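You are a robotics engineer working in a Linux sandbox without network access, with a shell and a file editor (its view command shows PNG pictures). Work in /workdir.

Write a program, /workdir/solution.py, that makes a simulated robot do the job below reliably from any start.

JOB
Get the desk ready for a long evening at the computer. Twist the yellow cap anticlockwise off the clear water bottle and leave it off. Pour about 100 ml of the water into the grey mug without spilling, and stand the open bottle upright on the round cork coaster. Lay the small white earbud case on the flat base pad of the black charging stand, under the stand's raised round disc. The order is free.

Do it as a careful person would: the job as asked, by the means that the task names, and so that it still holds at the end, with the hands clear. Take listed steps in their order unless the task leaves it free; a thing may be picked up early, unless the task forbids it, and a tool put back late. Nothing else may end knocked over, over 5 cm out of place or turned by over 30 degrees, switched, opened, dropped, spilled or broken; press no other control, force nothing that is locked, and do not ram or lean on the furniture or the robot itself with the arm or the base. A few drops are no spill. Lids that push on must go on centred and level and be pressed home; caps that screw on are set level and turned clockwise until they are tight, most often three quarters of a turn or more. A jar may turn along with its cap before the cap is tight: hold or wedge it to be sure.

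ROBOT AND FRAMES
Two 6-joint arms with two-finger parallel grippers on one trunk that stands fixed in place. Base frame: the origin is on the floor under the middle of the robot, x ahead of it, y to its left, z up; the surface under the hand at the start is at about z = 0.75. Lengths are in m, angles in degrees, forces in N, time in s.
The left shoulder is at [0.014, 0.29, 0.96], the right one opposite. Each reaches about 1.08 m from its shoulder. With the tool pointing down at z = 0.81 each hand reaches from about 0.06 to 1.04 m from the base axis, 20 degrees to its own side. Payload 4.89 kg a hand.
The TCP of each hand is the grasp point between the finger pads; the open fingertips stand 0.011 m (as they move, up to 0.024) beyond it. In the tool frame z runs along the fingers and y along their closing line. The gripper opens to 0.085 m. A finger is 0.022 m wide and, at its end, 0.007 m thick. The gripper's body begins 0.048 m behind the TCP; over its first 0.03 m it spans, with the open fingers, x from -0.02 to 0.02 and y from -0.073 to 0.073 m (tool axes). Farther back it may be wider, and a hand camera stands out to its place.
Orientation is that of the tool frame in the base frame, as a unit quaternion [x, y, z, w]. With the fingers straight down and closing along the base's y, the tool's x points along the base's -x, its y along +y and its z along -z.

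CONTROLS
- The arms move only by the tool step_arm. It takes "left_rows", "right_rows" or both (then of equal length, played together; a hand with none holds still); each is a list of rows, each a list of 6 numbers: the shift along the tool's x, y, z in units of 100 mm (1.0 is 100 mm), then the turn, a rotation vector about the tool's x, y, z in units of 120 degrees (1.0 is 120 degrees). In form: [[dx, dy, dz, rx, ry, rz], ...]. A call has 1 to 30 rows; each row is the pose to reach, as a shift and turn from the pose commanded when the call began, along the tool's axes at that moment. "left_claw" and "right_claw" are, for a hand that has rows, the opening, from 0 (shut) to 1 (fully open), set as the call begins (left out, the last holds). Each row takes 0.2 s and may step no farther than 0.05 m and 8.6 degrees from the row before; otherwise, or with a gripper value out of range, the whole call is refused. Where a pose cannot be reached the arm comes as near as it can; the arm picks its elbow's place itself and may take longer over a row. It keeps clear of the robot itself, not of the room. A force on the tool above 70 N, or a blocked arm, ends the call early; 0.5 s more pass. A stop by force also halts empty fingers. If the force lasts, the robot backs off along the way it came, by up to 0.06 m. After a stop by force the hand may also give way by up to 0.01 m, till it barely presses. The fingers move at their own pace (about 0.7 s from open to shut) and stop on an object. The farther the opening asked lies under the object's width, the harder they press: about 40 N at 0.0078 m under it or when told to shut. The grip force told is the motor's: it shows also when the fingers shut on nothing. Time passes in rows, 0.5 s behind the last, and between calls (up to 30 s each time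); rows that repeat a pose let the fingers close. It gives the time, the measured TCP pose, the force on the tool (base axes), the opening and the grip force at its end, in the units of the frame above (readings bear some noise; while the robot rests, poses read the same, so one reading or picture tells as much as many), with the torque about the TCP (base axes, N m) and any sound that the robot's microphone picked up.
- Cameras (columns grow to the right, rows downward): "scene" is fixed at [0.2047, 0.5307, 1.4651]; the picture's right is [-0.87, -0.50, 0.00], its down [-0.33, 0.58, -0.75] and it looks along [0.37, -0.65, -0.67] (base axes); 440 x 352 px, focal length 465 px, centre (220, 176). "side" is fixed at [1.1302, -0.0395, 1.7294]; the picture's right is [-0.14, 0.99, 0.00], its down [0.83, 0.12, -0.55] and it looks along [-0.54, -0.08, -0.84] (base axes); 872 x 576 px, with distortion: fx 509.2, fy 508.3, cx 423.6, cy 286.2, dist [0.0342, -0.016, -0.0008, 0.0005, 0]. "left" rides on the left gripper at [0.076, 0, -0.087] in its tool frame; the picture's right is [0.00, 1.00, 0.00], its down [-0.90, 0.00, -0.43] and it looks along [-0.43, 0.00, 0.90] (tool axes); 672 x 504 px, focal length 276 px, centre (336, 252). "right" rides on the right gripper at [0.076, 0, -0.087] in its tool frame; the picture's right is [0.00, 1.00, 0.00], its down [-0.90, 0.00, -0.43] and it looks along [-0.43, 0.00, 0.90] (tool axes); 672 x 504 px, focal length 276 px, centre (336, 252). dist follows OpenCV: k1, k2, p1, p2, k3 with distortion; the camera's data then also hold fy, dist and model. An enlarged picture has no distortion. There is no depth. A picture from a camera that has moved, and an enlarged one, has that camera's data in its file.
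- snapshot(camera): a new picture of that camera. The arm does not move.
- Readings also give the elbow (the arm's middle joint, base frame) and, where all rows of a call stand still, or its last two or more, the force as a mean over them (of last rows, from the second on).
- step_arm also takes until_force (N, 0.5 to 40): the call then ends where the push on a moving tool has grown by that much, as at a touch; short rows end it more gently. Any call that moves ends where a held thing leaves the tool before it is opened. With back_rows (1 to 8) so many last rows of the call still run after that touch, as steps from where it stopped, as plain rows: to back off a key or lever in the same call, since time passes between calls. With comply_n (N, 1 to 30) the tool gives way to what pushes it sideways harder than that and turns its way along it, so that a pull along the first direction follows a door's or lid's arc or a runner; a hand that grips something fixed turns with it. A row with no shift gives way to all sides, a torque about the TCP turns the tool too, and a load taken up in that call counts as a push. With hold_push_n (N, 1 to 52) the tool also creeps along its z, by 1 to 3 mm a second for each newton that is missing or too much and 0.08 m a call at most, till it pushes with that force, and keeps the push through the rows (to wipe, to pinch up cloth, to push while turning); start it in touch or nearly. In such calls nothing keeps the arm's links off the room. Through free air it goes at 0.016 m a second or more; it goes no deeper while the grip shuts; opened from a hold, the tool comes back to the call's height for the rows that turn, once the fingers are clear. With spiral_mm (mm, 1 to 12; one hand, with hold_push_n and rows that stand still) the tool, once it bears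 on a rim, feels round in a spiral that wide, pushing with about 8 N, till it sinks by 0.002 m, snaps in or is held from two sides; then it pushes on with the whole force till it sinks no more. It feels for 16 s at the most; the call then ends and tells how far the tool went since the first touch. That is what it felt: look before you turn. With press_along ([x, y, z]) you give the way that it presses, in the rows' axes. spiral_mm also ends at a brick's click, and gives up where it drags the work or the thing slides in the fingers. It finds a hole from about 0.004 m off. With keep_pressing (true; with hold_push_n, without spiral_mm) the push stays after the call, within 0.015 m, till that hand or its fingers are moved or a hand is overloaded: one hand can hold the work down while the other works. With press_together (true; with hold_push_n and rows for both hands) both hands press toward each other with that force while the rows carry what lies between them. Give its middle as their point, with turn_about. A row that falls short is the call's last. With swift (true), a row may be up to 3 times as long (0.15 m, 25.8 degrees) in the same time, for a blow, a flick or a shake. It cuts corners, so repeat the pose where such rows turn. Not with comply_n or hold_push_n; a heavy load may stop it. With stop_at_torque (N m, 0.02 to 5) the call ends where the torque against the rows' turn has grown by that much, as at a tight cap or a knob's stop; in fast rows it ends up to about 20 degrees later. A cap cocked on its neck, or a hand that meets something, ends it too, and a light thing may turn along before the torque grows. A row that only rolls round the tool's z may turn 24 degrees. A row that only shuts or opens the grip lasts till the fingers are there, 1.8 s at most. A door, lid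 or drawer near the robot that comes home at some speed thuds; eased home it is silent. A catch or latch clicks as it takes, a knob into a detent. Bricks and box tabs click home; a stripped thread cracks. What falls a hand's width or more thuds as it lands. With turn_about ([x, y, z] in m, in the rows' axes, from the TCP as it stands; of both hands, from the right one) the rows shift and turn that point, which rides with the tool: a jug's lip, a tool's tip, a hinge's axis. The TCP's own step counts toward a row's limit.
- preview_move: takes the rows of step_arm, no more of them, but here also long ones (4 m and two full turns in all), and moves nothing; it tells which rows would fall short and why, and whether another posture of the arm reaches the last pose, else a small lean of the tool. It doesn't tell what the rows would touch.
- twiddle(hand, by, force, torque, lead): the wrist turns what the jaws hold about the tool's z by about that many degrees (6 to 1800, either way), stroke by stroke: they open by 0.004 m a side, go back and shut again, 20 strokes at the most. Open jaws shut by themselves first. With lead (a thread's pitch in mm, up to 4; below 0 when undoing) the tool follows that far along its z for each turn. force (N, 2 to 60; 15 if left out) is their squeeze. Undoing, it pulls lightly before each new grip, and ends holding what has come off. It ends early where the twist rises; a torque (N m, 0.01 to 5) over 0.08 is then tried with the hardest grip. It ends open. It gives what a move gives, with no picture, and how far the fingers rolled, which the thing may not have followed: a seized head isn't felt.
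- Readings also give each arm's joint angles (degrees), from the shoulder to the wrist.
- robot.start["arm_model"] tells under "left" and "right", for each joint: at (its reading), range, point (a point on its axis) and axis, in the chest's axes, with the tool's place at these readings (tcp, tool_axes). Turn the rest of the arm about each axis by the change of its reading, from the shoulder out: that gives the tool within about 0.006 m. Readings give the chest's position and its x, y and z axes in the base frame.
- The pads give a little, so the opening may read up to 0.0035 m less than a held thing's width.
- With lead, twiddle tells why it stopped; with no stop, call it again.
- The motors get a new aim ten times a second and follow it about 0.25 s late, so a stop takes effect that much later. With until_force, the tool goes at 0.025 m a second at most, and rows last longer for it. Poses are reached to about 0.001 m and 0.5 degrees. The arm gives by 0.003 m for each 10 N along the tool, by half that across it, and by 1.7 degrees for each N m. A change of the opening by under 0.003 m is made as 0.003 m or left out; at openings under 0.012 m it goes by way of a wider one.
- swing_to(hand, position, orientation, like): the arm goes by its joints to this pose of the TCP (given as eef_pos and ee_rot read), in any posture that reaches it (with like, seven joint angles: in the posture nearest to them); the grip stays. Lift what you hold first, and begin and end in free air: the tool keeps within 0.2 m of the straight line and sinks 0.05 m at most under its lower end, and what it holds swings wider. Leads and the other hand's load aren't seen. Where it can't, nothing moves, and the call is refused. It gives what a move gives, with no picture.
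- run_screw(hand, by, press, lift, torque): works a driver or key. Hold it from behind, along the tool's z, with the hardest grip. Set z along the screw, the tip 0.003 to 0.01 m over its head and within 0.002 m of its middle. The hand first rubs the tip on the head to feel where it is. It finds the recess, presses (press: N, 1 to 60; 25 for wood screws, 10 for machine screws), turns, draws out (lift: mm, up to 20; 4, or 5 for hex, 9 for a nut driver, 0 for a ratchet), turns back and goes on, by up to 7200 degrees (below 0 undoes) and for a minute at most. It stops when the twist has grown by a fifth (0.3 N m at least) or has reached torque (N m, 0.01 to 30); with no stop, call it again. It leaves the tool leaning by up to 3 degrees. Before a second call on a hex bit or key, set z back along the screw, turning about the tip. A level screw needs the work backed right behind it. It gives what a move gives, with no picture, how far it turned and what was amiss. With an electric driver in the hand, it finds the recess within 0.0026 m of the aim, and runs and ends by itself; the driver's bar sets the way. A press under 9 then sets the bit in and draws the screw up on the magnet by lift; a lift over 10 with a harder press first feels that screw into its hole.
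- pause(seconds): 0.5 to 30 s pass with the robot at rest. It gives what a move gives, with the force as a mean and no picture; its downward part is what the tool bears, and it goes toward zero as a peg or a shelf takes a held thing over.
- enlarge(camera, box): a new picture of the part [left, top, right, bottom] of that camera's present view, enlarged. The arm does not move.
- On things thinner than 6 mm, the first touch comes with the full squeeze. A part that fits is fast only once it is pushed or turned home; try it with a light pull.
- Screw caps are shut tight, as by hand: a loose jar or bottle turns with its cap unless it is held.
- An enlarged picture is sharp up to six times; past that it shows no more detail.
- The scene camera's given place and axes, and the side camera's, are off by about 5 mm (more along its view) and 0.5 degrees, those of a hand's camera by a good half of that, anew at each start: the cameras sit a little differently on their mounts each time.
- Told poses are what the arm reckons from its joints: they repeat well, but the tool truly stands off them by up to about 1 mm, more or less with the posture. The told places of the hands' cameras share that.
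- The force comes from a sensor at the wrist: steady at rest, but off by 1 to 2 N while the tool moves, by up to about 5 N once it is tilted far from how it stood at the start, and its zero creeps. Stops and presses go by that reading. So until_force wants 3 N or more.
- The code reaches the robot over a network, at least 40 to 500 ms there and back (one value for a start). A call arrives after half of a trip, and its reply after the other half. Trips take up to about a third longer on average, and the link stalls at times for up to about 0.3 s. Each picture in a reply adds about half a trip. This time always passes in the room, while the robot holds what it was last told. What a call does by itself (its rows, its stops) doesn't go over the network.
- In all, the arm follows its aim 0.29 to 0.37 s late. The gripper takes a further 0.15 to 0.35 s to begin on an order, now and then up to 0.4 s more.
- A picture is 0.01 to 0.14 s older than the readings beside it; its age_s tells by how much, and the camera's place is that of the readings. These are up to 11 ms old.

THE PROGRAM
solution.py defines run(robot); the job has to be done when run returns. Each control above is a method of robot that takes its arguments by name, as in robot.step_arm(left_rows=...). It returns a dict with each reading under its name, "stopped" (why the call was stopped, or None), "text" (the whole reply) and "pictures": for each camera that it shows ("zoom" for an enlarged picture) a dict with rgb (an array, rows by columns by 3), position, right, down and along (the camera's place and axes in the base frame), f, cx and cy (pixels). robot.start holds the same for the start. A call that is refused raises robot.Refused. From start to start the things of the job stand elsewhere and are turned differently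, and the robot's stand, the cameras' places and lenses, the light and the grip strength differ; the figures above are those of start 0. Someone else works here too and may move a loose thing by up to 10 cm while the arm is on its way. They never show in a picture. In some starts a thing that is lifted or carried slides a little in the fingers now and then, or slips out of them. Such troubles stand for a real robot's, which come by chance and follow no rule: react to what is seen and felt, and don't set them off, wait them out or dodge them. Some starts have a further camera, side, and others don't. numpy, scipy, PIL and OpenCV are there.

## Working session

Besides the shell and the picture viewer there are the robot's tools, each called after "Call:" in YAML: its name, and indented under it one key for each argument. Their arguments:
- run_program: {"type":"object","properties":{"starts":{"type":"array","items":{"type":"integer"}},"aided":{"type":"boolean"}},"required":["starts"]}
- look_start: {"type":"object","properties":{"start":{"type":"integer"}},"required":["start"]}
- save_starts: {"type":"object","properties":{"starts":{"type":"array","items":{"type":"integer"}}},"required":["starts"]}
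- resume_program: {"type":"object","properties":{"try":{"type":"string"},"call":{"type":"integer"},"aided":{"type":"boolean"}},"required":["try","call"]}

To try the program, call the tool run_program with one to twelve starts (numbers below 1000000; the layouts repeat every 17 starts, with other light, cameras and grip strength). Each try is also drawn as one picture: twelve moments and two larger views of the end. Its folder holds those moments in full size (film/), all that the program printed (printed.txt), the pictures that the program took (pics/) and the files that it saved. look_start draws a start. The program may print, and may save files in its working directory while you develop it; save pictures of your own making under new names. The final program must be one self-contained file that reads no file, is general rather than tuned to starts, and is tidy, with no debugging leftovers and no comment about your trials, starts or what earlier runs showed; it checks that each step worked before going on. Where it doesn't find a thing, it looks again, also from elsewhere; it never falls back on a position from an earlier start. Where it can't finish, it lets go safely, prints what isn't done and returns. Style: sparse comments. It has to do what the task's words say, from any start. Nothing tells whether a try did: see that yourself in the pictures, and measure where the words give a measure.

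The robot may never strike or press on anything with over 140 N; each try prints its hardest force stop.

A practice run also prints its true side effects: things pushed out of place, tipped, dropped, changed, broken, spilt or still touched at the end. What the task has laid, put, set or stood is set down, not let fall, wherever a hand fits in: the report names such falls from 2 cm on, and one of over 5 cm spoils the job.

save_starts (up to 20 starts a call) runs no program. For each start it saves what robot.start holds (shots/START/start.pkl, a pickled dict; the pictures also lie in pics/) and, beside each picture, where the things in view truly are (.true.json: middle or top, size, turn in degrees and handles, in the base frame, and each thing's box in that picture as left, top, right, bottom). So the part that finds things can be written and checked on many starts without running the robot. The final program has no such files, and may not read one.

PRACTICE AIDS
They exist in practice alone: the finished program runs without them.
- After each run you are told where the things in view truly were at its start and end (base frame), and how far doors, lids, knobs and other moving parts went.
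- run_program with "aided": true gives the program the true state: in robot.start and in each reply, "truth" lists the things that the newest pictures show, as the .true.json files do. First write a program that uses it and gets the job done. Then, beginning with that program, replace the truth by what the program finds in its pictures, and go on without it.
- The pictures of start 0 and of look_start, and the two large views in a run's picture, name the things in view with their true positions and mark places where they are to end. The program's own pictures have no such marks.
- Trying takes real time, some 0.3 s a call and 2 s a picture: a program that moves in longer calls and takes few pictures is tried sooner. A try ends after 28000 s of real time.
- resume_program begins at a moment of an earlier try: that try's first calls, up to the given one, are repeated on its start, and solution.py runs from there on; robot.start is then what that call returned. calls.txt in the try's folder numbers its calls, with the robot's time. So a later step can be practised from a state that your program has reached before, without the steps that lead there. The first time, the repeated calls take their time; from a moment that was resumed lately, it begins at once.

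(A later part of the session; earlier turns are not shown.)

Call:
run_program:
  starts: [149,150,151,152,153,155,156,157,158,159,160,161]

```text
start 149: the program ran to its end; ended at 306 s after 150 calls; force stops 0; side effects: none; picture: runs/060_start149/film.png
truly, at the start (base frame, m): water bottle middle [0.626, -0.119, 0.856], turned 143.0 degrees; mug middle [0.604, -0.363, 0.797], turned 32.0 degrees; coaster top [0.581, 0.339, 0.756], turned 69.0 degrees; earbud case middle [0.568, -0.253, 0.758], turned 151.0 degrees; charging stand base pad top [0.997, -0.024, 0.767], turned -79.0 degrees; lid middle [0.626, -0.119, 0.96], turned 143.0 degrees; earbud case lid middle [0.568, -0.253, 0.771], turned to -0.0 degrees (shut 0.0, open 105.0)
truly, at the end (base frame, m): water bottle middle [0.584, 0.338, 0.862], turned 178.0 degrees; mug middle [0.604, -0.363, 0.797], turned 32.0 degrees; coaster top [0.581, 0.339, 0.756], turned 69.0 degrees; earbud case middle [0.998, -0.022, 0.775], turned 102.0 degrees; charging stand base pad top [0.997, -0.024, 0.767], turned -79.0 degrees; computer plug middle [0.873, 0.609, 1.36], turned -11.0 degrees
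truly, parts that move: earbud case lid turns from 0 (shut) to 105 (open) degrees: -0 at the start, -0 to -0 on the way, -0 at the end; alt key slides from 0 (shut) to 4 (open) mm: -0 at the start, -0 to -0 on the way, -0 at the end; space bar slides from 0 (shut) to 4 (open) mm: -0 at the start, -0 to -0 on the way, -0 at the end; system key slides from 0 (shut) to 4 (open) mm: -0 at the start, -0 to -0 on the way, -0 at the end; letter c key slides from 0 (shut) to 4 (open) mm: -0 at the start, -0 to -0 on the way, -0 at the end; letter x key slides from 0 (shut) to 4 (open) mm: -0 at the start, -0 to -0 on the way, -0 at the end; letter v key slides from 0 (shut) to 4 (open) mm: -0 at the start, -0 to -0 on the way, -0 at the end; control key slides from 0 (shut) to 4 (open) mm: -0 at the start, -0 to -0 on the way, -0 at the end
The mug holds about 105 ml.

start 150: the program ran to its end; ended at 310 s after 131 calls; force stops 0; side effects: none; picture: runs/060_start150/film.png
truly, at the start (base frame, m): water bottle middle [0.61, 0.027, 0.856], turned -115.0 degrees; mug middle [0.453, -0.263, 0.797], turned 98.0 degrees; coaster top [0.485, 0.192, 0.756], turned 154.0 degrees; earbud case middle [0.614, -0.415, 0.758], turned 166.0 degrees; charging stand base pad top [0.947, -0.074, 0.767], turned -79.0 degrees; lid middle [0.61, 0.027, 0.96], turned -115.0 degrees; coaster middle [0.485, 0.192, 0.753], turned 154.0 degrees; earbud case lid middle [0.614, -0.415, 0.771], turned to -0.0 degrees (shut 0.0, open 105.0); blue phone middle [0.722, 0.105, 0.754], turned 11.0 degrees; yellow pencil middle [0.742, 0.398, 0.828], turned -86.0 degrees; blue pencil middle [0.729, 0.399, 0.819], turned -86.0 degrees; red usb stick middle [0.715, -0.376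, 0.754], turned 45.0 degrees; pen pot middle [0.728, 0.385, 0.799], turned -90.0 degrees; desk lamp middle [0.646, 0.492, 0.955], turned 85.0 degrees; second alt key middle [0.801, -0.388, 0.776], slid to -0.0 (shut 0.0, open 0.004); function key middle [0.8, -0.412, 0.776], slid to -0.0 (shut 0.0, open 0.004)
truly, at the end (base frame, m): water bottle middle [0.487, 0.191, 0.862], turned -134.0 degrees; mug middle [0.453, -0.263, 0.797], turned 98.0 degrees; coaster top [0.485, 0.192, 0.756], turned 154.0 degrees; earbud case middle [0.951, -0.075, 0.775], turned 101.0 degrees; charging stand base pad top [0.947, -0.074, 0.767], turned -79.0 degrees
truly, parts that move: earbud case lid turns from 0 (shut) to 105 (open) degrees: -0 at the start, -0 to -0 on the way, -0 at the end; second alt key slides from 0 (shut) to 4 (open) mm: -0 at the start, -0 to -0 on the way, -0 at the end; function key slides from 0 (shut) to 4 (open) mm: -0 at the start, -0 to -0 on the way, -0 at the end; space bar slides from 0 (shut) to 4 (open) mm: -0 at the start, -0 to -0 on the way, -0 at the end; menu key slides from 0 (shut) to 4 (open) mm: -0 at the start, -0 to -0 on the way, -0 at the end; comma key slides from 0 (shut) to 4 (open) mm: -0 at the start, -0 to -0 on the way, -0 at the end; second control key slides from 0 (shut) to 4 (open) mm: -0 at the start, -0 to -0 on the way, -0 at the end; full-stop key slides from 0 (shut) to 4 (open) mm: -0 at the start, -0 to -0 on the way, -0 at the end
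The mug holds about 101 ml.

start 151: the program ran to its end; ended at 287 s after 138 calls; force stops 0; side effects: none; picture: runs/060_start151/film.png
truly, at the start (base frame, m): water bottle middle [0.576, -0.026, 0.856], turned 153.0 degrees; mug middle [0.522, -0.152, 0.797], turned 92.0 degrees; coaster top [0.642, 0.304, 0.756], turned 161.0 degrees; earbud case middle [0.65, -0.443, 0.758], turned -90.0 degrees; charging stand base pad top [0.997, -0.074, 0.767], turned -79.0 degrees; lid middle [0.576, -0.026, 0.96], turned 153.0 degrees; pen middle [0.733, -0.15, 0.755], turned -88.0 degrees; earbud case lid middle [0.65, -0.443, 0.771], turned to -0.0 degrees (shut 0.0, open 105.0); long watch strap middle [0.777, -0.15, 0.752], turned to 0.8 degrees (shut -20.0, open 75.0)
truly, at the end (base frame, m): water bottle middle [0.642, 0.305, 0.862], turned -164.0 degrees; mug middle [0.522, -0.152, 0.797], turned 92.0 degrees; coaster top [0.642, 0.304, 0.756], turned 161.0 degrees; earbud case middle [1.0, -0.074, 0.775], turned -78.0 degrees; charging stand base pad top [0.997, -0.074, 0.767], turned -79.0 degrees
truly, parts that move: earbud case lid turns from 0 (shut) to 105 (open) degrees: -0 at the start, -0 to -0 on the way, 0 at the end; long watch strap turns from -20 (shut) to 75 (open) degrees: 0.8 at the start, 0.8 to 0.8 on the way, 0.8 at the end; system key slides from 0 (shut) to 4 (open) mm: -0 at the start, -0 to -0 on the way, -0 at the end; alt key slides from 0 (shut) to 4 (open) mm: -0 at the start, -0 to -0 on the way, -0 at the end; control key slides from 0 (shut) to 4 (open) mm: -0 at the start, -0 to -0 on the way, -0 at the end; letter z key slides from 0 (shut) to 4 (open) mm: -0 at the start, -0 to -0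 on the way, -0 at the end; shift key slides from 0 (shut) to 4 (open) mm: -0 at the start, -0 to -0 on the way, -0 at the end; letter x key slides from 0 (shut) to 4 (open) mm: -0 at the start, -0 to -0 on the way, -0 at the end
The mug holds about 101 ml.

start 152: the program ran to its end; ended at 327 s after 163 calls; force stops 0; side effects: none; picture: runs/060_start152/film.png
truly, at the start (base frame, m): water bottle middle [0.618, -0.068, 0.856], turned -165.0 degrees; mug middle [0.577, -0.279, 0.797], turned 87.0 degrees; coaster top [0.543, 0.131, 0.756], turned -131.0 degrees; earbud case middle [0.85, -0.123, 0.758], turned 40.0 degrees; charging stand base pad top [0.997, -0.074, 0.767], turned -79.0 degrees; lid middle [0.618, -0.068, 0.96], turned -165.0 degrees; red usb stick middle [0.765, -0.376, 0.754], turned 45.0 degrees; pen middle [0.733, -0.15, 0.755], turned -88.0 degrees; long watch strap middle [0.777, -0.15, 0.752], turned to 0.8 degrees (shut -20.0, open 75.0); space bar middle [0.854, -0.317, 0.776], slid to -0.0 (shut 0.0, open 0.004); alt key middle [0.857, -0.245, 0.776], slid to -0.0 (shut 0.0, open 0.004); coaster middle [0.543, 0.131, 0.753], turned -131.0 degrees; second alt key middle [0.851, -0.388, 0.776], slid to -0.0 (shut 0.0, open 0.004); system key middle [0.858, -0.222, 0.776], slid to -0.0 (shut 0.0, open 0.004); function key middle [0.85, -0.412, 0.776], slid to -0.0 (shut 0.0, open 0.004); letter b key middle [0.873, -0.315, 0.776], slid to -0.0 (shut 0.0, open 0.004)
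truly, at the end (base frame, m): water bottle middle [0.539, 0.131, 0.862], turned -155.0 degrees; mug middle [0.577, -0.279, 0.797], turned 87.0 degrees; coaster top [0.543, 0.131, 0.756], turned -131.0 degrees; earbud case middle [0.998, -0.074, 0.775], turned -79.0 degrees; charging stand base pad top [0.997, -0.074, 0.767], turned -79.0 degrees
truly, parts that move: long watch strap turns from -20 (shut) to 75 (open) degrees: 0.8 at the start, 0.8 to 0.8 on the way, 0.8 at the end; space bar slides from 0 (shut) to 4 (open) mm: -0 at the start, -0 to -0 on the way, -0 at the end; alt key slides from 0 (shut) to 4 (open) mm: -0 at the start, -0 to -0 on the way, -0 at the end; second alt key slides from 0 (shut) to 4 (open) mm: -0 at the start, -0 to -0 on the way, -0 at the end; system key slides from 0 (shut) to 4 (open) mm: -0 at the start, -0 to -0 on the way, -0 at the end; function key slides from 0 (shut) to 4 (open) mm: -0 at the start, -0 to -0 on the way, -0 at the end; letter b key slides from 0 (shut) to 4 (open) mm: -0 at the start, -0 to -0 on the way, -0 at the end; letter v key slides from 0 (shut) to 4 (open) mm: -0 at the start, -0 to -0 on the way, -0 at the end
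The mug holds about 100 ml.

start 153: the program ran to its end; ended at 320 s after 133 calls; force stops 0; side effects: none; picture: runs/060_start153/film.png
truly, at the start (base frame, m): water bottle middle [0.492, -0.046, 0.856], turned -132.0 degrees; mug middle [0.587, -0.364, 0.797], turned 90.0 degrees; coaster top [0.504, 0.116, 0.756], turned 124.0 degrees; earbud case middle [0.627, -0.252, 0.758], turned -160.0 degrees; charging stand base pad top [0.947, -0.074, 0.767], turned -79.0 degrees; lid middle [0.492, -0.046, 0.96], turned -132.0 degrees; earbud case lid middle [0.627, -0.252, 0.771], turned to -0.0 degrees (shut 0.0, open 105.0); coaster middle [0.504, 0.116, 0.753], turned 124.0 degrees
truly, at the end (base frame, m): water bottle middle [0.507, 0.118, 0.862], turned -121.0 degrees; mug middle [0.587, -0.364, 0.797], turned 90.0 degrees; coaster top [0.504, 0.116, 0.756], turned 124.0 degrees; earbud case middle [0.952, -0.071, 0.775], turned -78.0 degrees; charging stand base pad top [0.947, -0.074, 0.767], turned -79.0 degrees
truly, parts that move: earbud case lid turns from 0 (shut) to 105 (open) degrees: -0 at the start, -0 to -0 on the way, -0 at the end; system key slides from 0 (shut) to 4 (open) mm: -0 at the start, -0 to -0 on the way, -0 at the end; alt key slides from 0 (shut) to 4 (open) mm: -0 at the start, -0 to -0 on the way, -0 at the end; control key slides from 0 (shut) to 4 (open) mm: -0 at the start, -0 to -0 on the way, -0 at the end; shift key slides from 0 (shut) to 4 (open) mm: -0 at the start, -0 to -0 on the way, -0 at the end; letter z key slides from 0 (shut) to 4 (open) mm: -0 at the start, -0 to -0 on the way, -0 at the end; letter x key slides from 0 (shut) to 4 (open) mm: -0 at the start, -0 to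 -0 on the way, -0 at the end; letter c key slides from 0 (shut) to 4 (open) mm: -0 at the start, -0 to -0 on the way, -0 at the end
The mug holds about 101 ml.

start 155: the program ran to its end; ended at 329 s after 147 calls; force stops 0; side effects: none; picture: runs/060_start155/film.png
truly, at the start (base frame, m): water bottle middle [0.52, 0.12, 0.856], turned 43.0 degrees; mug middle [0.633, -0.21, 0.797], turned -53.0 degrees; coaster top [0.549, 0.378, 0.756], turned 168.0 degrees; earbud case middle [0.597, -0.05, 0.758], turned -33.0 degrees; charging stand base pad top [0.997, 0.026, 0.767], turned -79.0 degrees; lid middle [0.52, 0.12, 0.96], turned 42.0 degrees; earbud case lid middle [0.597, -0.05, 0.771], turned to -0.0 degrees (shut 0.0, open 105.0); coaster middle [0.549, 0.378, 0.753], turned 168.0 degrees; desk lamp middle [0.696, 0.592, 0.955], turned 85.0 degrees; yellow pencil middle [0.792, 0.498, 0.828], turned -86.0 degrees; blue pencil middle [0.779, 0.499, 0.819], turned -86.0 degrees; pen pot middle [0.778, 0.485, 0.799], turned -90.0 degrees; pen middle [0.733, -0.05, 0.755], turned -88.0 degrees; blue phone middle [0.772, 0.205, 0.754], turned 11.0 degrees; long watch strap middle [0.777, -0.05, 0.752], turned to 0.8 degrees (shut -20.0, open 75.0)
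truly, at the end (base frame, m): water bottle middle [0.552, 0.378, 0.862], turned 85.0 degrees; mug middle [0.633, -0.21, 0.797], turned -53.0 degrees; coaster top [0.549, 0.378, 0.756], turned 168.0 degrees; earbud case middle [0.999, 0.027, 0.775], turned -79.0 degrees; charging stand base pad top [0.997, 0.026, 0.767], turned -79.0 degrees
truly, parts that move: earbud case lid turns from 0 (shut) to 105 (open) degrees: -0 at the start, -0 to -0 on the way, 0 at the end; long watch strap turns from -20 (shut) to 75 (open) degrees: 0.8 at the start, 0.8 to 0.8 on the way, 0.8 at the end; space bar slides from 0 (shut) to 4 (open) mm: -0 at the start, -0 to -0 on the way, -0 at the end; second alt key slides from 0 (shut) to 4 (open) mm: -0 at the start, -0 to -0 on the way, -0 at the end; letter n key slides from 0 (shut) to 4 (open) mm: -0 at the start, -0 to -0 on the way, -0 at the end; letter b key slides from 0 (shut) to 4 (open) mm: -0 at the start, -0 to -0 on the way, -0 at the end; letter m key slides from 0 (shut) to 4 (open) mm: -0 at the start, -0 to -0 on the way, -0 at the end; letter v key slides from 0 (shut) to 4 (open) mm: -0 at the start, -0 to -0 on the way, -0 at the end
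The mug holds about 103 ml.

start 156: the program ran to its end; ended at 350 s after 162 calls; force stops 0; side effects: none; picture: runs/060_start156/film.png
truly, at the start (base frame, m): water bottle middle [0.47, 0.054, 0.856], turned 143.0 degrees; mug middle [0.57, -0.126, 0.797], turned -38.0 degrees; coaster top [0.494, 0.166, 0.756], turned 87.0 degrees; earbud case middle [0.795, -0.076, 0.758], turned 112.0 degrees; charging stand base pad top [0.947, -0.024, 0.767], turned -79.0 degrees; lid middle [0.47, 0.054, 0.96], turned 143.0 degrees; coaster middle [0.494, 0.166, 0.753], turned 87.0 degrees; yellow pencil middle [0.742, 0.448, 0.828], turned -86.0 degrees; blue pencil middle [0.729, 0.449, 0.819], turned -86.0 degrees; desk lamp middle [0.646, 0.542, 0.955], turned 85.0 degrees; pen pot middle [0.728, 0.435, 0.799], turned -90.0 degrees; blue phone middle [0.722, 0.155, 0.754], turned 11.0 degrees; pen middle [0.683, -0.1, 0.755], turned -88.0 degrees; long watch strap middle [0.727, -0.1, 0.752], turned to 0.8 degrees (shut -20.0, open 75.0); smart watch middle [0.725, -0.035, 0.755], turned 2.0 degrees; red usb stick middle [0.715, -0.326, 0.754], turned 45.0 degrees
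truly, at the end (base frame, m): water bottle middle [0.495, 0.167, 0.862], turned 153.0 degrees; mug middle [0.57, -0.126, 0.797], turned -38.0 degrees; coaster top [0.494, 0.166, 0.756], turned 87.0 degrees; earbud case middle [0.95, -0.024, 0.775], turned 101.0 degrees; charging stand base pad top [0.947, -0.024, 0.767], turned -79.0 degrees
truly, parts that move: long watch strap turns from -20 (shut) to 75 (open) degrees: 0.8 at the start, 0.8 to 0.8 on the way, 0.8 at the end; system key slides from 0 (shut) to 4 (open) mm: -0 at the start, -0 to -0 on the way, -0 at the end; alt key slides from 0 (shut) to 4 (open) mm: -0 at the start, -0 to -0 on the way, -0 at the end; control key slides from 0 (shut) to 4 (open) mm: -0 at the start, -0 to -0 on the way, -0 at the end; earbud case lid turns from 0 (shut) to 105 (open) degrees: -0 at the start, -0 to -0 on the way, -0 at the end; space bar slides from 0 (shut) to 4 (open) mm: -0 at the start, -0 to -0 on the way, -0 at the end; monitor turns from -4 (shut) to 20 (open) degrees: -0 at the start, -0 to -0 on the way, -0 at the end; letter c key slides from 0 (shut) to 4 (open) mm: -0 at the start, -0 to -0 on the way, -0 at the end
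The mug holds about 100 ml.

start 157: the program ran to its end; ended at 305 s after 134 calls; force stops 0; side effects: none; picture: runs/060_start157/film.png
truly, at the start (base frame, m): water bottle middle [0.573, -0.065, 0.856], turned 118.0 degrees; mug middle [0.514, -0.392, 0.797], turned -71.0 degrees; coaster top [0.543, 0.189, 0.756], turned -83.0 degrees; earbud case middle [0.683, -0.288, 0.758], turned -176.0 degrees; charging stand base pad top [0.947, -0.074, 0.767], turned -79.0 degrees; lid middle [0.573, -0.065, 0.96], turned 118.0 degrees; earbud case lid middle [0.683, -0.288, 0.771], turned to -0.0 degrees (shut 0.0, open 105.0); red usb stick middle [0.715, -0.376, 0.754], turned 45.0 degrees; pen middle [0.683, -0.15, 0.755], turned -88.0 degrees; space bar middle [0.804, -0.317, 0.776], slid to -0.0 (shut 0.0, open 0.004); second alt key middle [0.801, -0.388, 0.776], slid to -0.0 (shut 0.0, open 0.004); alt key middle [0.807, -0.245, 0.776], slid to -0.0 (shut 0.0, open 0.004); function key middle [0.8, -0.412, 0.776], slid to -0.0 (shut 0.0, open 0.004); letter b key middle [0.823, -0.315, 0.776], slid to -0.0 (shut 0.0, open 0.004); letter n key middle [0.822, -0.334, 0.776], slid to -0.0 (shut 0.0, open 0.004); letter v key middle [0.824, -0.296, 0.776], slid to -0.0 (shut 0.0, open 0.004)
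truly, at the end (base frame, m): water bottle middle [0.544, 0.188, 0.862], turned 139.0 degrees; mug middle [0.514, -0.392, 0.797], turned -71.0 degrees; coaster top [0.543, 0.189, 0.756], turned -83.0 degrees; earbud case middle [0.95, -0.075, 0.775], turned -79.0 degrees; charging stand base pad top [0.947, -0.074, 0.767], turned -79.0 degrees; computer plug middle [0.823, 0.559, 1.36], turned -11.0 degrees; air conditioner plug middle [0.916, 0.542, 1.36], turned -11.0 degrees
truly, parts that move: earbud case lid turns from 0 (shut) to 105 (open) degrees: -0 at the start, -0 to -0 on the way, -0 at the end; space bar slides from 0 (shut) to 4 (open) mm: -0 at the start, -0 to -0 on the way, -0 at the end; second alt key slides from 0 (shut) to 4 (open) mm: -0 at the start, -0 to -0 on the way, -0 at the end; alt key slides from 0 (shut) to 4 (open) mm: -0 at the start, -0 to -0 on the way, -0 at the end; function key slides from 0 (shut) to 4 (open) mm: -0 at the start, -0 to -0 on the way, -0 at the end; letter b key slides from 0 (shut) to 4 (open) mm: -0 at the start, -0 to -0 on the way, -0 at the end; letter n key slides from 0 (shut) to 4 (open) mm: -0 at the start, -0 to -0 on the way, -0 at the end; letter v key slides from 0 (shut) to 4 (open) mm: -0 at the start, -0 to -0 on the way, -0 at the end
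The mug holds about 108 ml.

start 158: the program ran to its end; ended at 338 s after 149 calls; force stops 0; side effects: none; picture: runs/060_start158/film.png
truly, at the start (base frame, m): water bottle middle [0.617, -0.069, 0.856], turned -75.0 degrees; mug middle [0.469, -0.073, 0.797], turned 91.0 degrees; coaster top [0.521, 0.285, 0.756], turned 75.0 degrees; earbud case middle [0.802, -0.079, 0.758], turned 150.0 degrees; charging stand base pad top [0.947, -0.074, 0.767], turned -79.0 degrees; lid middle [0.617, -0.069, 0.96], turned -75.0 degrees; coaster middle [0.521, 0.285, 0.753], turned 75.0 degrees; blue phone middle [0.722, 0.105, 0.754], turned 11.0 degrees; yellow pencil middle [0.742, 0.398, 0.828], turned -86.0 degrees; blue pencil middle [0.729, 0.399, 0.819], turned -86.0 degrees; pen pot middle [0.728, 0.385, 0.799], turned -90.0 degrees; desk lamp middle [0.646, 0.492, 0.955], turned 85.0 degrees; buckle watch strap middle [0.723, -0.032, 0.752], turned to 0.9 degrees (shut -20.0, open 75.0)
truly, at the end (base frame, m): water bottle middle [0.522, 0.285, 0.862], turned -6.0 degrees; mug middle [0.469, -0.073, 0.797], turned 91.0 degrees; coaster top [0.521, 0.285, 0.756], turned 75.0 degrees; earbud case middle [0.949, -0.073, 0.775], turned 101.0 degrees; charging stand base pad top [0.947, -0.074, 0.767], turned -79.0 degrees; computer plug middle [0.823, 0.559, 1.36], turned -11.0 degrees; air conditioner plug middle [0.916, 0.542, 1.36], turned -11.0 degrees
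truly, parts that move: buckle watch strap turns from -20 (shut) to 75 (open) degrees: 0.9 at the start, 0.9 to 0.9 on the way, 0.9 at the end; system key slides from 0 (shut) to 4 (open) mm: -0 at the start, -0 to -0 on the way, -0 at the end; alt key slides from 0 (shut) to 4 (open) mm: -0 at the start, -0 to -0 on the way, -0 at the end; control key slides from 0 (shut) to 4 (open) mm: -0 at the start, -0 to -0 on the way, -0 at the end; shift key slides from 0 (shut) to 4 (open) mm: -0 at the start, -0 to -0 on the way, -0 at the end; letter z key slides from 0 (shut) to 4 (open) mm: -0 at the start, -0 to -0 on the way, -0 at the end; letter x key slides from 0 (shut) to 4 (open) mm: -0 at the start, -0 to -0 on the way, -0 at the end; letter c key slides from 0 (shut) to 4 (open) mm: -0 at the start, -0 to -0 on the way, -0 at the end
The mug holds about 101 ml.

start 159: the program ran to its end; ended at 408 s after 214 calls; force stops 0; side effects: none; picture: runs/060_start159/film.png
truly, at the start (base frame, m): water bottle middle [0.589, 0.065, 0.856], turned 127.0 degrees; mug middle [0.525, -0.376, 0.797], turned -83.0 degrees; coaster top [0.587, 0.314, 0.756], turned -167.0 degrees; earbud case middle [0.625, -0.135, 0.758], turned 46.0 degrees; charging stand base pad top [0.997, -0.024, 0.767], turned -79.0 degrees; lid middle [0.589, 0.065, 0.96], turned 127.0 degrees; desk lamp middle [0.696, 0.542, 0.955], turned 85.0 degrees; yellow pencil middle [0.792, 0.448, 0.828], turned -86.0 degrees; blue pencil middle [0.779, 0.448, 0.819], turned -86.0 degrees; coaster middle [0.587, 0.314, 0.753], turned -167.0 degrees; pen pot middle [0.778, 0.435, 0.799], turned -90.0 degrees; earbud case lid middle [0.625, -0.135, 0.771], turned to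 -0.0 degrees (shut 0.0, open 105.0); desk lamp plug middle [0.785, 0.626, 0.9], turned -11.0 degrees; blue phone middle [0.772, 0.155, 0.754], turned 11.0 degrees; desk lamp switch middle [0.636, 0.59, 0.772], slid to -0.0 (shut 0.0, open 0.002)
truly, at the end (base frame, m): water bottle middle [0.587, 0.313, 0.862], turned 162.0 degrees; mug middle [0.525, -0.376, 0.797], turned -83.0 degrees; coaster top [0.587, 0.314, 0.756], turned -167.0 degrees; earbud case middle [1.0, -0.025, 0.775], turned 102.0 degrees; charging stand base pad top [0.997, -0.024, 0.767], turned -79.0 degrees
truly, parts that move: earbud case lid turns from 0 (shut) to 105 (open) degrees: -0 at the start, -0 to 86.8 on the way, 0.3 at the end; desk lamp switch slides from 0 (shut) to 2 (open) mm: -0 at the start, -0 to -0 on the way, -0 at the end; alt key slides from 0 (shut) to 4 (open) mm: -0 at the start, -0 to -0 on the way, -0 at the end; space bar slides from 0 (shut) to 4 (open) mm: -0 at the start, -0 to -0 on the way, -0 at the end; system key slides from 0 (shut) to 4 (open) mm: -0 at the start, -0 to -0 on the way, -0 at the end; letter c key slides from 0 (shut) to 4 (open) mm: -0 at the start, -0 to -0 on the way, -0 at the end; letter x key slides from 0 (shut) to 4 (open) mm: -0 at the start, -0 to -0 on the way, -0 at the end; letter v key slides from 0 (shut) to 4 (open) mm: -0 at the start, -0 to -0 on the way, -0 at the end
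The mug holds about 102 ml.

start 160: the program ran to its end; ended at 310 s after 129 calls; force stops 0; side effects: none; picture: runs/060_start160/film.png
truly, at the start (base frame, m): water bottle middle [0.487, 0.171, 0.856], turned 1.0 degrees; mug middle [0.509, 0.033, 0.797], turned 116.0 degrees; coaster top [0.593, 0.262, 0.756], turned -87.0 degrees; earbud case middle [0.525, -0.1, 0.758], turned -11.0 degrees; charging stand base pad top [0.947, -0.024, 0.767], turned -79.0 degrees; lid middle [0.487, 0.171, 0.96], turned 1.0 degrees; desk lamp middle [0.646, 0.542, 0.955], turned 85.0 degrees; yellow pencil middle [0.742, 0.448, 0.828], turned -86.0 degrees; blue pencil middle [0.729, 0.449, 0.819], turned -86.0 degrees; earbud case lid middle [0.525, -0.1, 0.771], turned to -0.0 degrees (shut 0.0, open 105.0); pen pot middle [0.728, 0.435, 0.799], turned -90.0 degrees; coaster middle [0.593, 0.262, 0.753], turned -87.0 degrees; desk lamp plug middle [0.735, 0.626, 0.9], turned -11.0 degrees
truly, at the end (base frame, m): water bottle middle [0.595, 0.259, 0.862], turned -20.0 degrees; mug middle [0.509, 0.033, 0.797], turned 116.0 degrees; coaster top [0.593, 0.262, 0.756], turned -87.0 degrees; earbud case middle [0.949, -0.024, 0.775], turned -79.0 degrees; charging stand base pad top [0.947, -0.024, 0.767], turned -79.0 degrees
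truly, parts that move: earbud case lid turns from 0 (shut) to 105 (open) degrees: -0 at the start, -0 to -0 on the way, -0 at the end; alt key slides from 0 (shut) to 4 (open) mm: -0 at the start, -0 to -0 on the way, -0 at the end; space bar slides from 0 (shut) to 4 (open) mm: -0 at the start, -0 to -0 on the way, -0 at the end; monitor turns from -4 (shut) to 20 (open) degrees: -0 at the start, -0 to -0 on the way, -0 at the end; system key slides from 0 (shut) to 4 (open) mm: -0 at the start, -0 to -0 on the way, -0 at the end; letter c key slides from 0 (shut) to 4 (open) mm: -0 at the start, -0 to -0 on the way, -0 at the end; letter x key slides from 0 (shut) to 4 (open) mm: -0 at the start, -0 to -0 on the way, -0 at the end; letter v key slides from 0 (shut) to 4 (open) mm: -0 at the start, -0 to -0 on the way, -0 at the end
The mug holds about 99 ml.

start 161: the program ran to its end; ended at 312 s after 129 calls; force stops 0; side effects: none; picture: runs/060_start161/film.png
truly, at the start (base frame, m): water bottle middle [0.522, -0.025, 0.856], turned 143.0 degrees; mug middle [0.547, -0.197, 0.797], turned -173.0 degrees; coaster top [0.554, 0.263, 0.756], turned 168.0 degrees; earbud case middle [0.67, -0.385, 0.758], turned 3.0 degrees; charging stand base pad top [0.997, -0.024, 0.767], turned -79.0 degrees; lid middle [0.522, -0.025, 0.96], turned 143.0 degrees; coaster middle [0.554, 0.263, 0.753], turned 168.0 degrees; earbud case lid middle [0.67, -0.385, 0.771], turned to -0.0 degrees (shut 0.0, open 105.0)
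truly, at the end (base frame, m): water bottle middle [0.554, 0.263, 0.862], turned 167.0 degrees; mug middle [0.547, -0.197, 0.797], turned -173.0 degrees; coaster top [0.555, 0.264, 0.756], turned 168.0 degrees; earbud case middle [0.998, -0.025, 0.775], turned 101.0 degrees; charging stand base pad top [0.997, -0.024, 0.767], turned -79.0 degrees
truly, parts that move: earbud case lid turns from 0 (shut) to 105 (open) degrees: -0 at the start, -0 to -0 on the way, -0 at the end; alt key slides from 0 (shut) to 4 (open) mm: -0 at the start, -0 to -0 on the way, -0 at the end; space bar slides from 0 (shut) to 4 (open) mm: -0 at the start, -0 to -0 on the way, -0 at the end; system key slides from 0 (shut) to 4 (open) mm: -0 at the start, -0 to -0 on the way, -0 at the end; letter c key slides from 0 (shut) to 4 (open) mm: -0 at the start, -0 to -0 on the way, -0 at the end; letter x key slides from 0 (shut) to 4 (open) mm: -0 at the start, -0 to -0 on the way, -0 at the end; letter v key slides from 0 (shut) to 4 (open) mm: -0 at the start, -0 to -0 on the way, -0 at the end; control key slides from 0 (shut) to 4 (open) mm: -0 at the start, -0 to -0 on the way, -0 at the end
The mug holds about 103 ml.
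```

```bash
cd /workdir && cat tmp/t31.py && python3 tmp/t31.py 060; ls runs/060_start159 runs/060_start159/film
```

```text
import sys,warnings; sys.path.insert(0,'/workdir/tmp'); warnings.simplefilter('ignore')
from t6 import *
def last(R):
    pics=[load(f) for f in sorted(glob.glob(R+'/pics/*_right.png'))[:6]]
    m,t=calibrate(pics),desk_tint(pics[1:])
    for f in sorted(glob.glob(R+'/pics/*zoom.png'))[::-1]:
        p=load(f); b=View(dict(p,rgb=p['rgb'][:1,:1]),m); h,w=p['rgb'].shape[:2]
        d=b.ray(np.array([w/2,h/2])); near=b.eye+d*(DESK+MUG_H-b.eye[2])/d[2]
        if not 24<np.degrees(np.arccos(-d[2]/np.linalg.norm(d)))<32: continue
        v=View(p,m,t); g=measure(v,'mug',near,0.06)
        if g is not None and water_in(v,g): return strip(v,g)
rows=[]; Rs=sorted(glob.glob(f'/workdir/runs/{sys.argv[1]}_start*'))
for R in Rs:
    s=last(R)
    if s is None: print('none',R); continue
    cv2.putText(s,R.split('start')[1],(280,385),0,0.8,(0,120,0),2)
    rows.append(cv2.resize(s[:500],(300,416)))
while len(rows)%6: rows.append(rows[0]*0)
cv2.imwrite('/workdir/tmp/a.png',np.vstack([np.hstack(rows[i:i+6]) for i in range(0,len(rows),6)]))
cv2.imwrite('/workdir/tmp/b.png',mont([sorted(glob.glob(R+'/film/*.png'))[-1] for R in Rs],4,440,[R.split('start')[1] for R in Rs]))
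runs/060_start159:
calls.txt
film
film.png
pics
printed.txt
solution.py

runs/060_start159/film:
00_0s.png
01_19s.png
02_45s.png
03_62s.png
04_106s.png
05_137s.png
06_167s.png
07_212s.png
08_249s.png
09_292s.png
10_364s.png
11_408s.png
```

View /workdir/tmp/a.png

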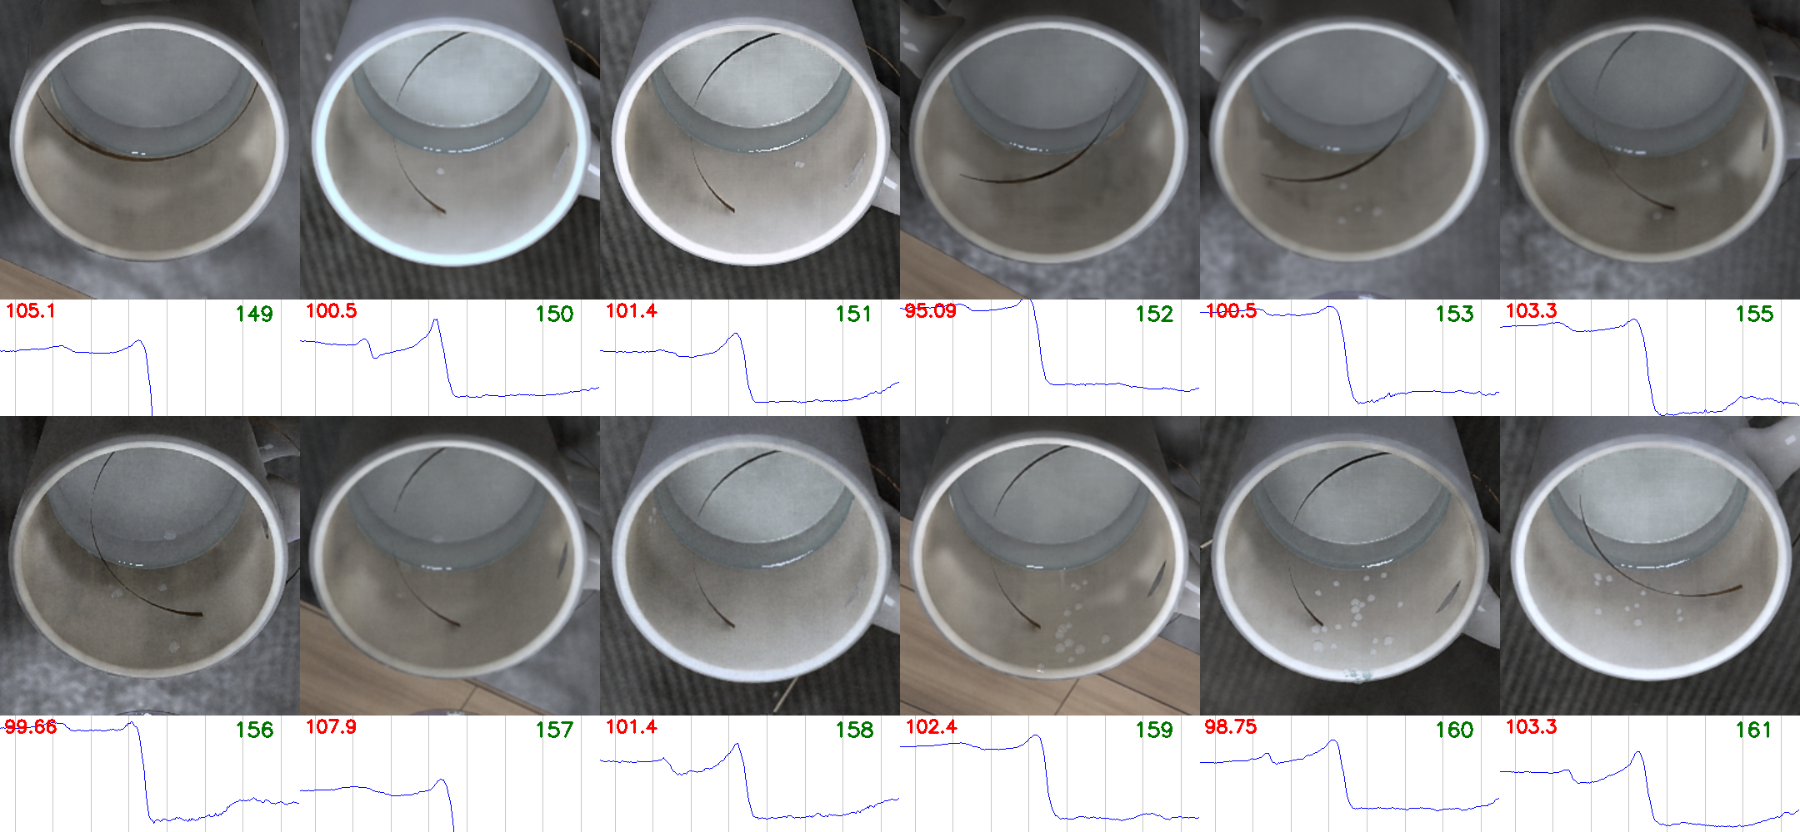

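View /workdir/tmp/b.png

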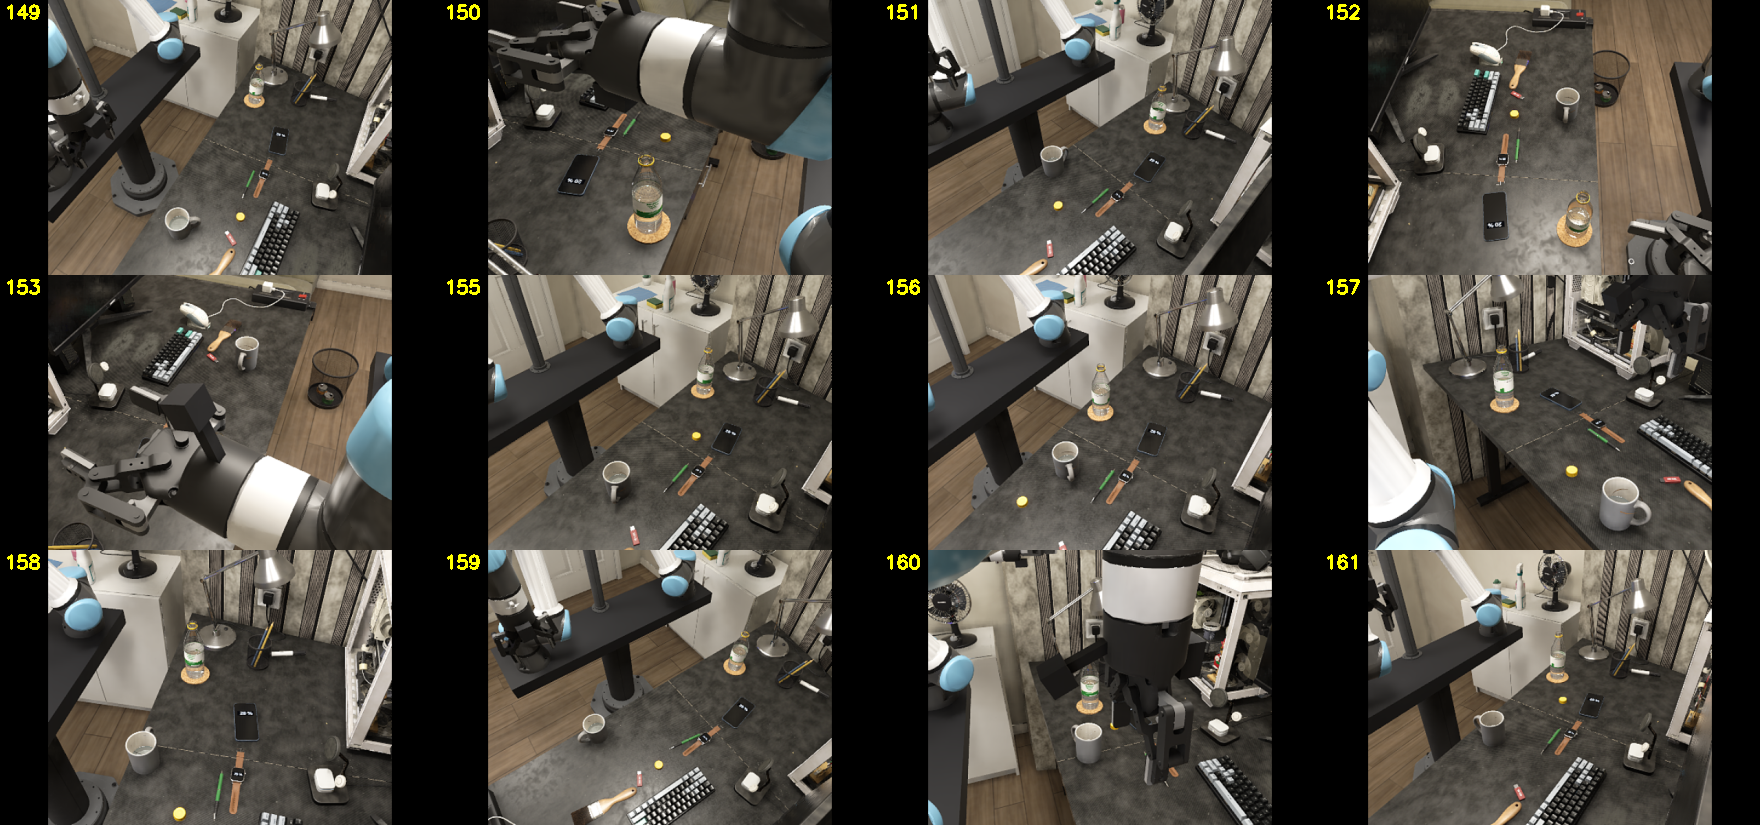

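View /workdir/runs/060_start159/film.png

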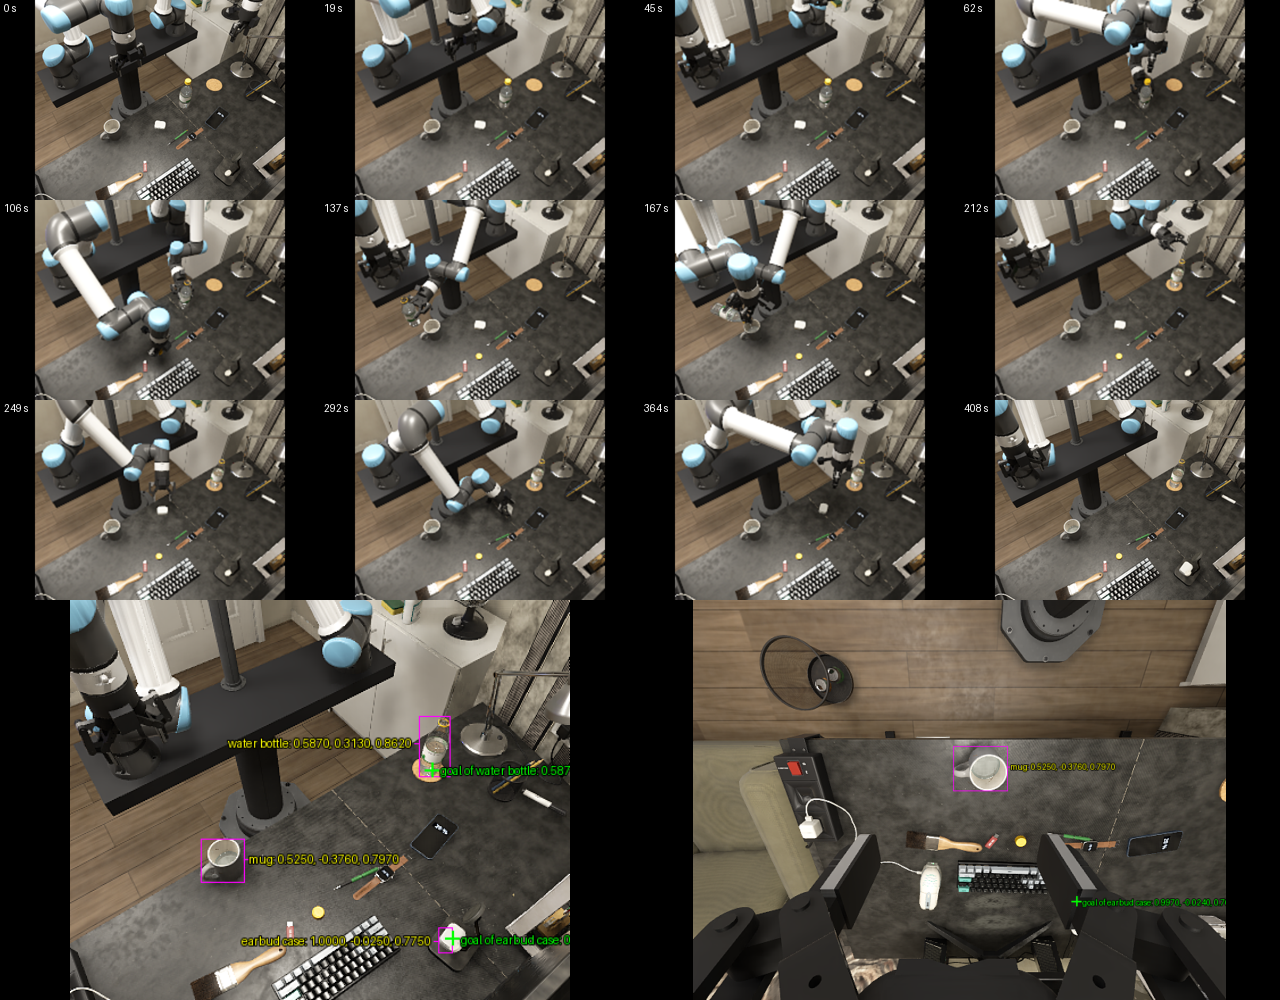

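```bash
cd /workdir && cat tmp/mkstate.py; cut -c1-260 dev/st.py; sed -n 95,129p runs/060_start160/calls.txt | cut -c1-150; ls runs | tail -22
```

```text
import sys; sys.path.insert(0,'/workdir/tmp')
from t2 import *
R='/workdir/runs/'+sys.argv[1]
pics=[load(f) for f in sorted(glob.glob(R+'/pics/*_right.png'))[:6]]
m,t=calibrate(pics),desk_tint(pics[1:]); V=[View(p,m,t) for p in pics[1:]]; c,fr=clutter_map(V)
P={n:candidates(V,n)[0][:3].tolist() for n in ('bottle','mug','coaster','case')}
open('/workdir/dev/st.py','w').write(f'''


def restored(robot, **places):
    job = Job(robot)
    l, r, desk, eye = job.left, job.right, job.desk, job.eye
    l.flip = 1 if l.angles[5] > 0 else -1
    l.pose = np.r_[l.position, bearing(l.axes[:, 2]), 0, 0]
    r.pose = np.r_[r.position, bearing(r.axes[:, 1]) - 90, math.degrees(math.asin(min(-r.axes[2, 2], 1))), 180]
    eye.mount, eye.tint, eye.views, eye.capped = np.array({m.tolist()}), np.array({t.tolist()}), [None], False
    desk.front = {float(fr)}
    desk.set_clutter(np.unpackbits(np.frombuffer(bytes.fromhex('{np.packbits(c).tobytes().hex()}'), np.uint8))[:{c.size}].reshape({c.shape}) > 0)
    desk.places = {{k: np.array(v) for k, v in {P}.items()}}
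    for n in list(desk.places):
        desk.claim(n)
    for k, v in places.items():
        if v is None: del desk.places[k]
        else: desk.places[k] = np.array(v, float)
    return job


def truth(job, tag):
    T = job.robot.snapshot(camera='right').get('truth') or []
    T = T['things'] if isinstance(T, dict) else T
    log(tag, job.right.position - [0, 0, DESK], job.right.width, [{{k: v for k, v in t.items() if k not in ('box', 'name', 'size', 'camera', 'handles')}} for t in T if 'earbud' in t['name']])
''')
print(P)



def restored(robot, **places):
    job = Job(robot)
    l, r, desk, eye = job.left, job.right, job.desk, job.eye
    l.flip = 1 if l.angles[5] > 0 else -1
    l.pose = np.r_[l.position, bearing(l.axes[:, 2]), 0, 0]
    r.pose = np.r_[r.position, bearing(r.axes[:, 1]) - 90, math.degrees(math.asin(min(-r.axes[2, 2], 1))), 180]
    eye.mount, eye.tint, eye.views, eye.capped = np.array([-0.0020741142932355584, -0.0023733746913395526, -0.0006542361263494029, -4.626314562792798e-05, -0.0013931354966367614, 0.00043237684212518886]), np.array([1.0873340368270874, 1.0151492357254028, 0.895
    desk.front = 0.4240000000000001
    desk.set_clutter(np.unpackbits(np.frombuffer(bytes.fromhex('0000000000000000000000000000000000000000000000000000000000000000000000000000000000000000000000000000000000000000000000000000000000000000000000000000000000000000000000000000000000000000000000000000
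    desk.places = {k: np.array(v) for k, v in {'bottle': [0.48400000000000015, 0.0420000000000007, 0.0], 'mug': [0.5560000000000003, -0.11599999999999944, 0.0], 'coaster': [0.49700000000000016, 0.1650000000000008, 0.0], 'case': [0.7960000000000005, -0.07999999
    for n in list(desk.places):
        desk.claim(n)
    for k, v in places.items():
        if v is None: del desk.places[k]
        else: desk.places[k] = np.array(v, float)
    return job


def truth(job, tag):
    T = job.robot.snapshot(camera='right').get('truth') or []
    T = T['things'] if isinstance(T, dict) else T
    log(tag, job.right.position - [0, 0, DESK], job.right.width, [{k: v for k, v in t.items() if k not in ('box', 'name', 'size', 'camera', 'handles')} for t in T if 'earbud' in t['name']])
95 242.1 s step_arm
96 242.4 s enlarge
97 245.0 s step_arm
98 245.5 s enlarge
99 248.4 s step_arm
100 248.9 s enlarge
101 251.6 s step_arm
102 252.2 s enlarge
103 254.1 s step_arm
104 258.0 s step_arm
105 258.4 s enlarge
106 260.7 s step_arm
107 261.1 s enlarge
108 264.0 s step_arm
109 266.5 s step_arm
110 268.2 s step_arm
111 272.0 s step_arm
112 272.4 s enlarge
113 277.5 s step_arm
114 279.9 s step_arm
115 281.6 s step_arm
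116 283.1 s step_arm
117 284.8 s step_arm
118 286.6 s step_arm
119 289.5 s step_arm
120 291.8 s step_arm
121 294.8 s step_arm
122 295.1 s enlarge
123 298.5 s step_arm
124 298.9 s enlarge
125 301.3 s step_arm
126 301.7 s enlarge
127 303.9 s pause
128 308.2 s step_arm
129 309.9 s step_arm
052_start147
052_start148
052_start154
053_start139
054_start139
055_start139
056_start139
057_start139
058_start139
059_start139
060_start149
060_start150
060_start151
060_start152
060_start153
060_start155
060_start156
060_start157
060_start158
060_start159
060_start160
060_start161
```

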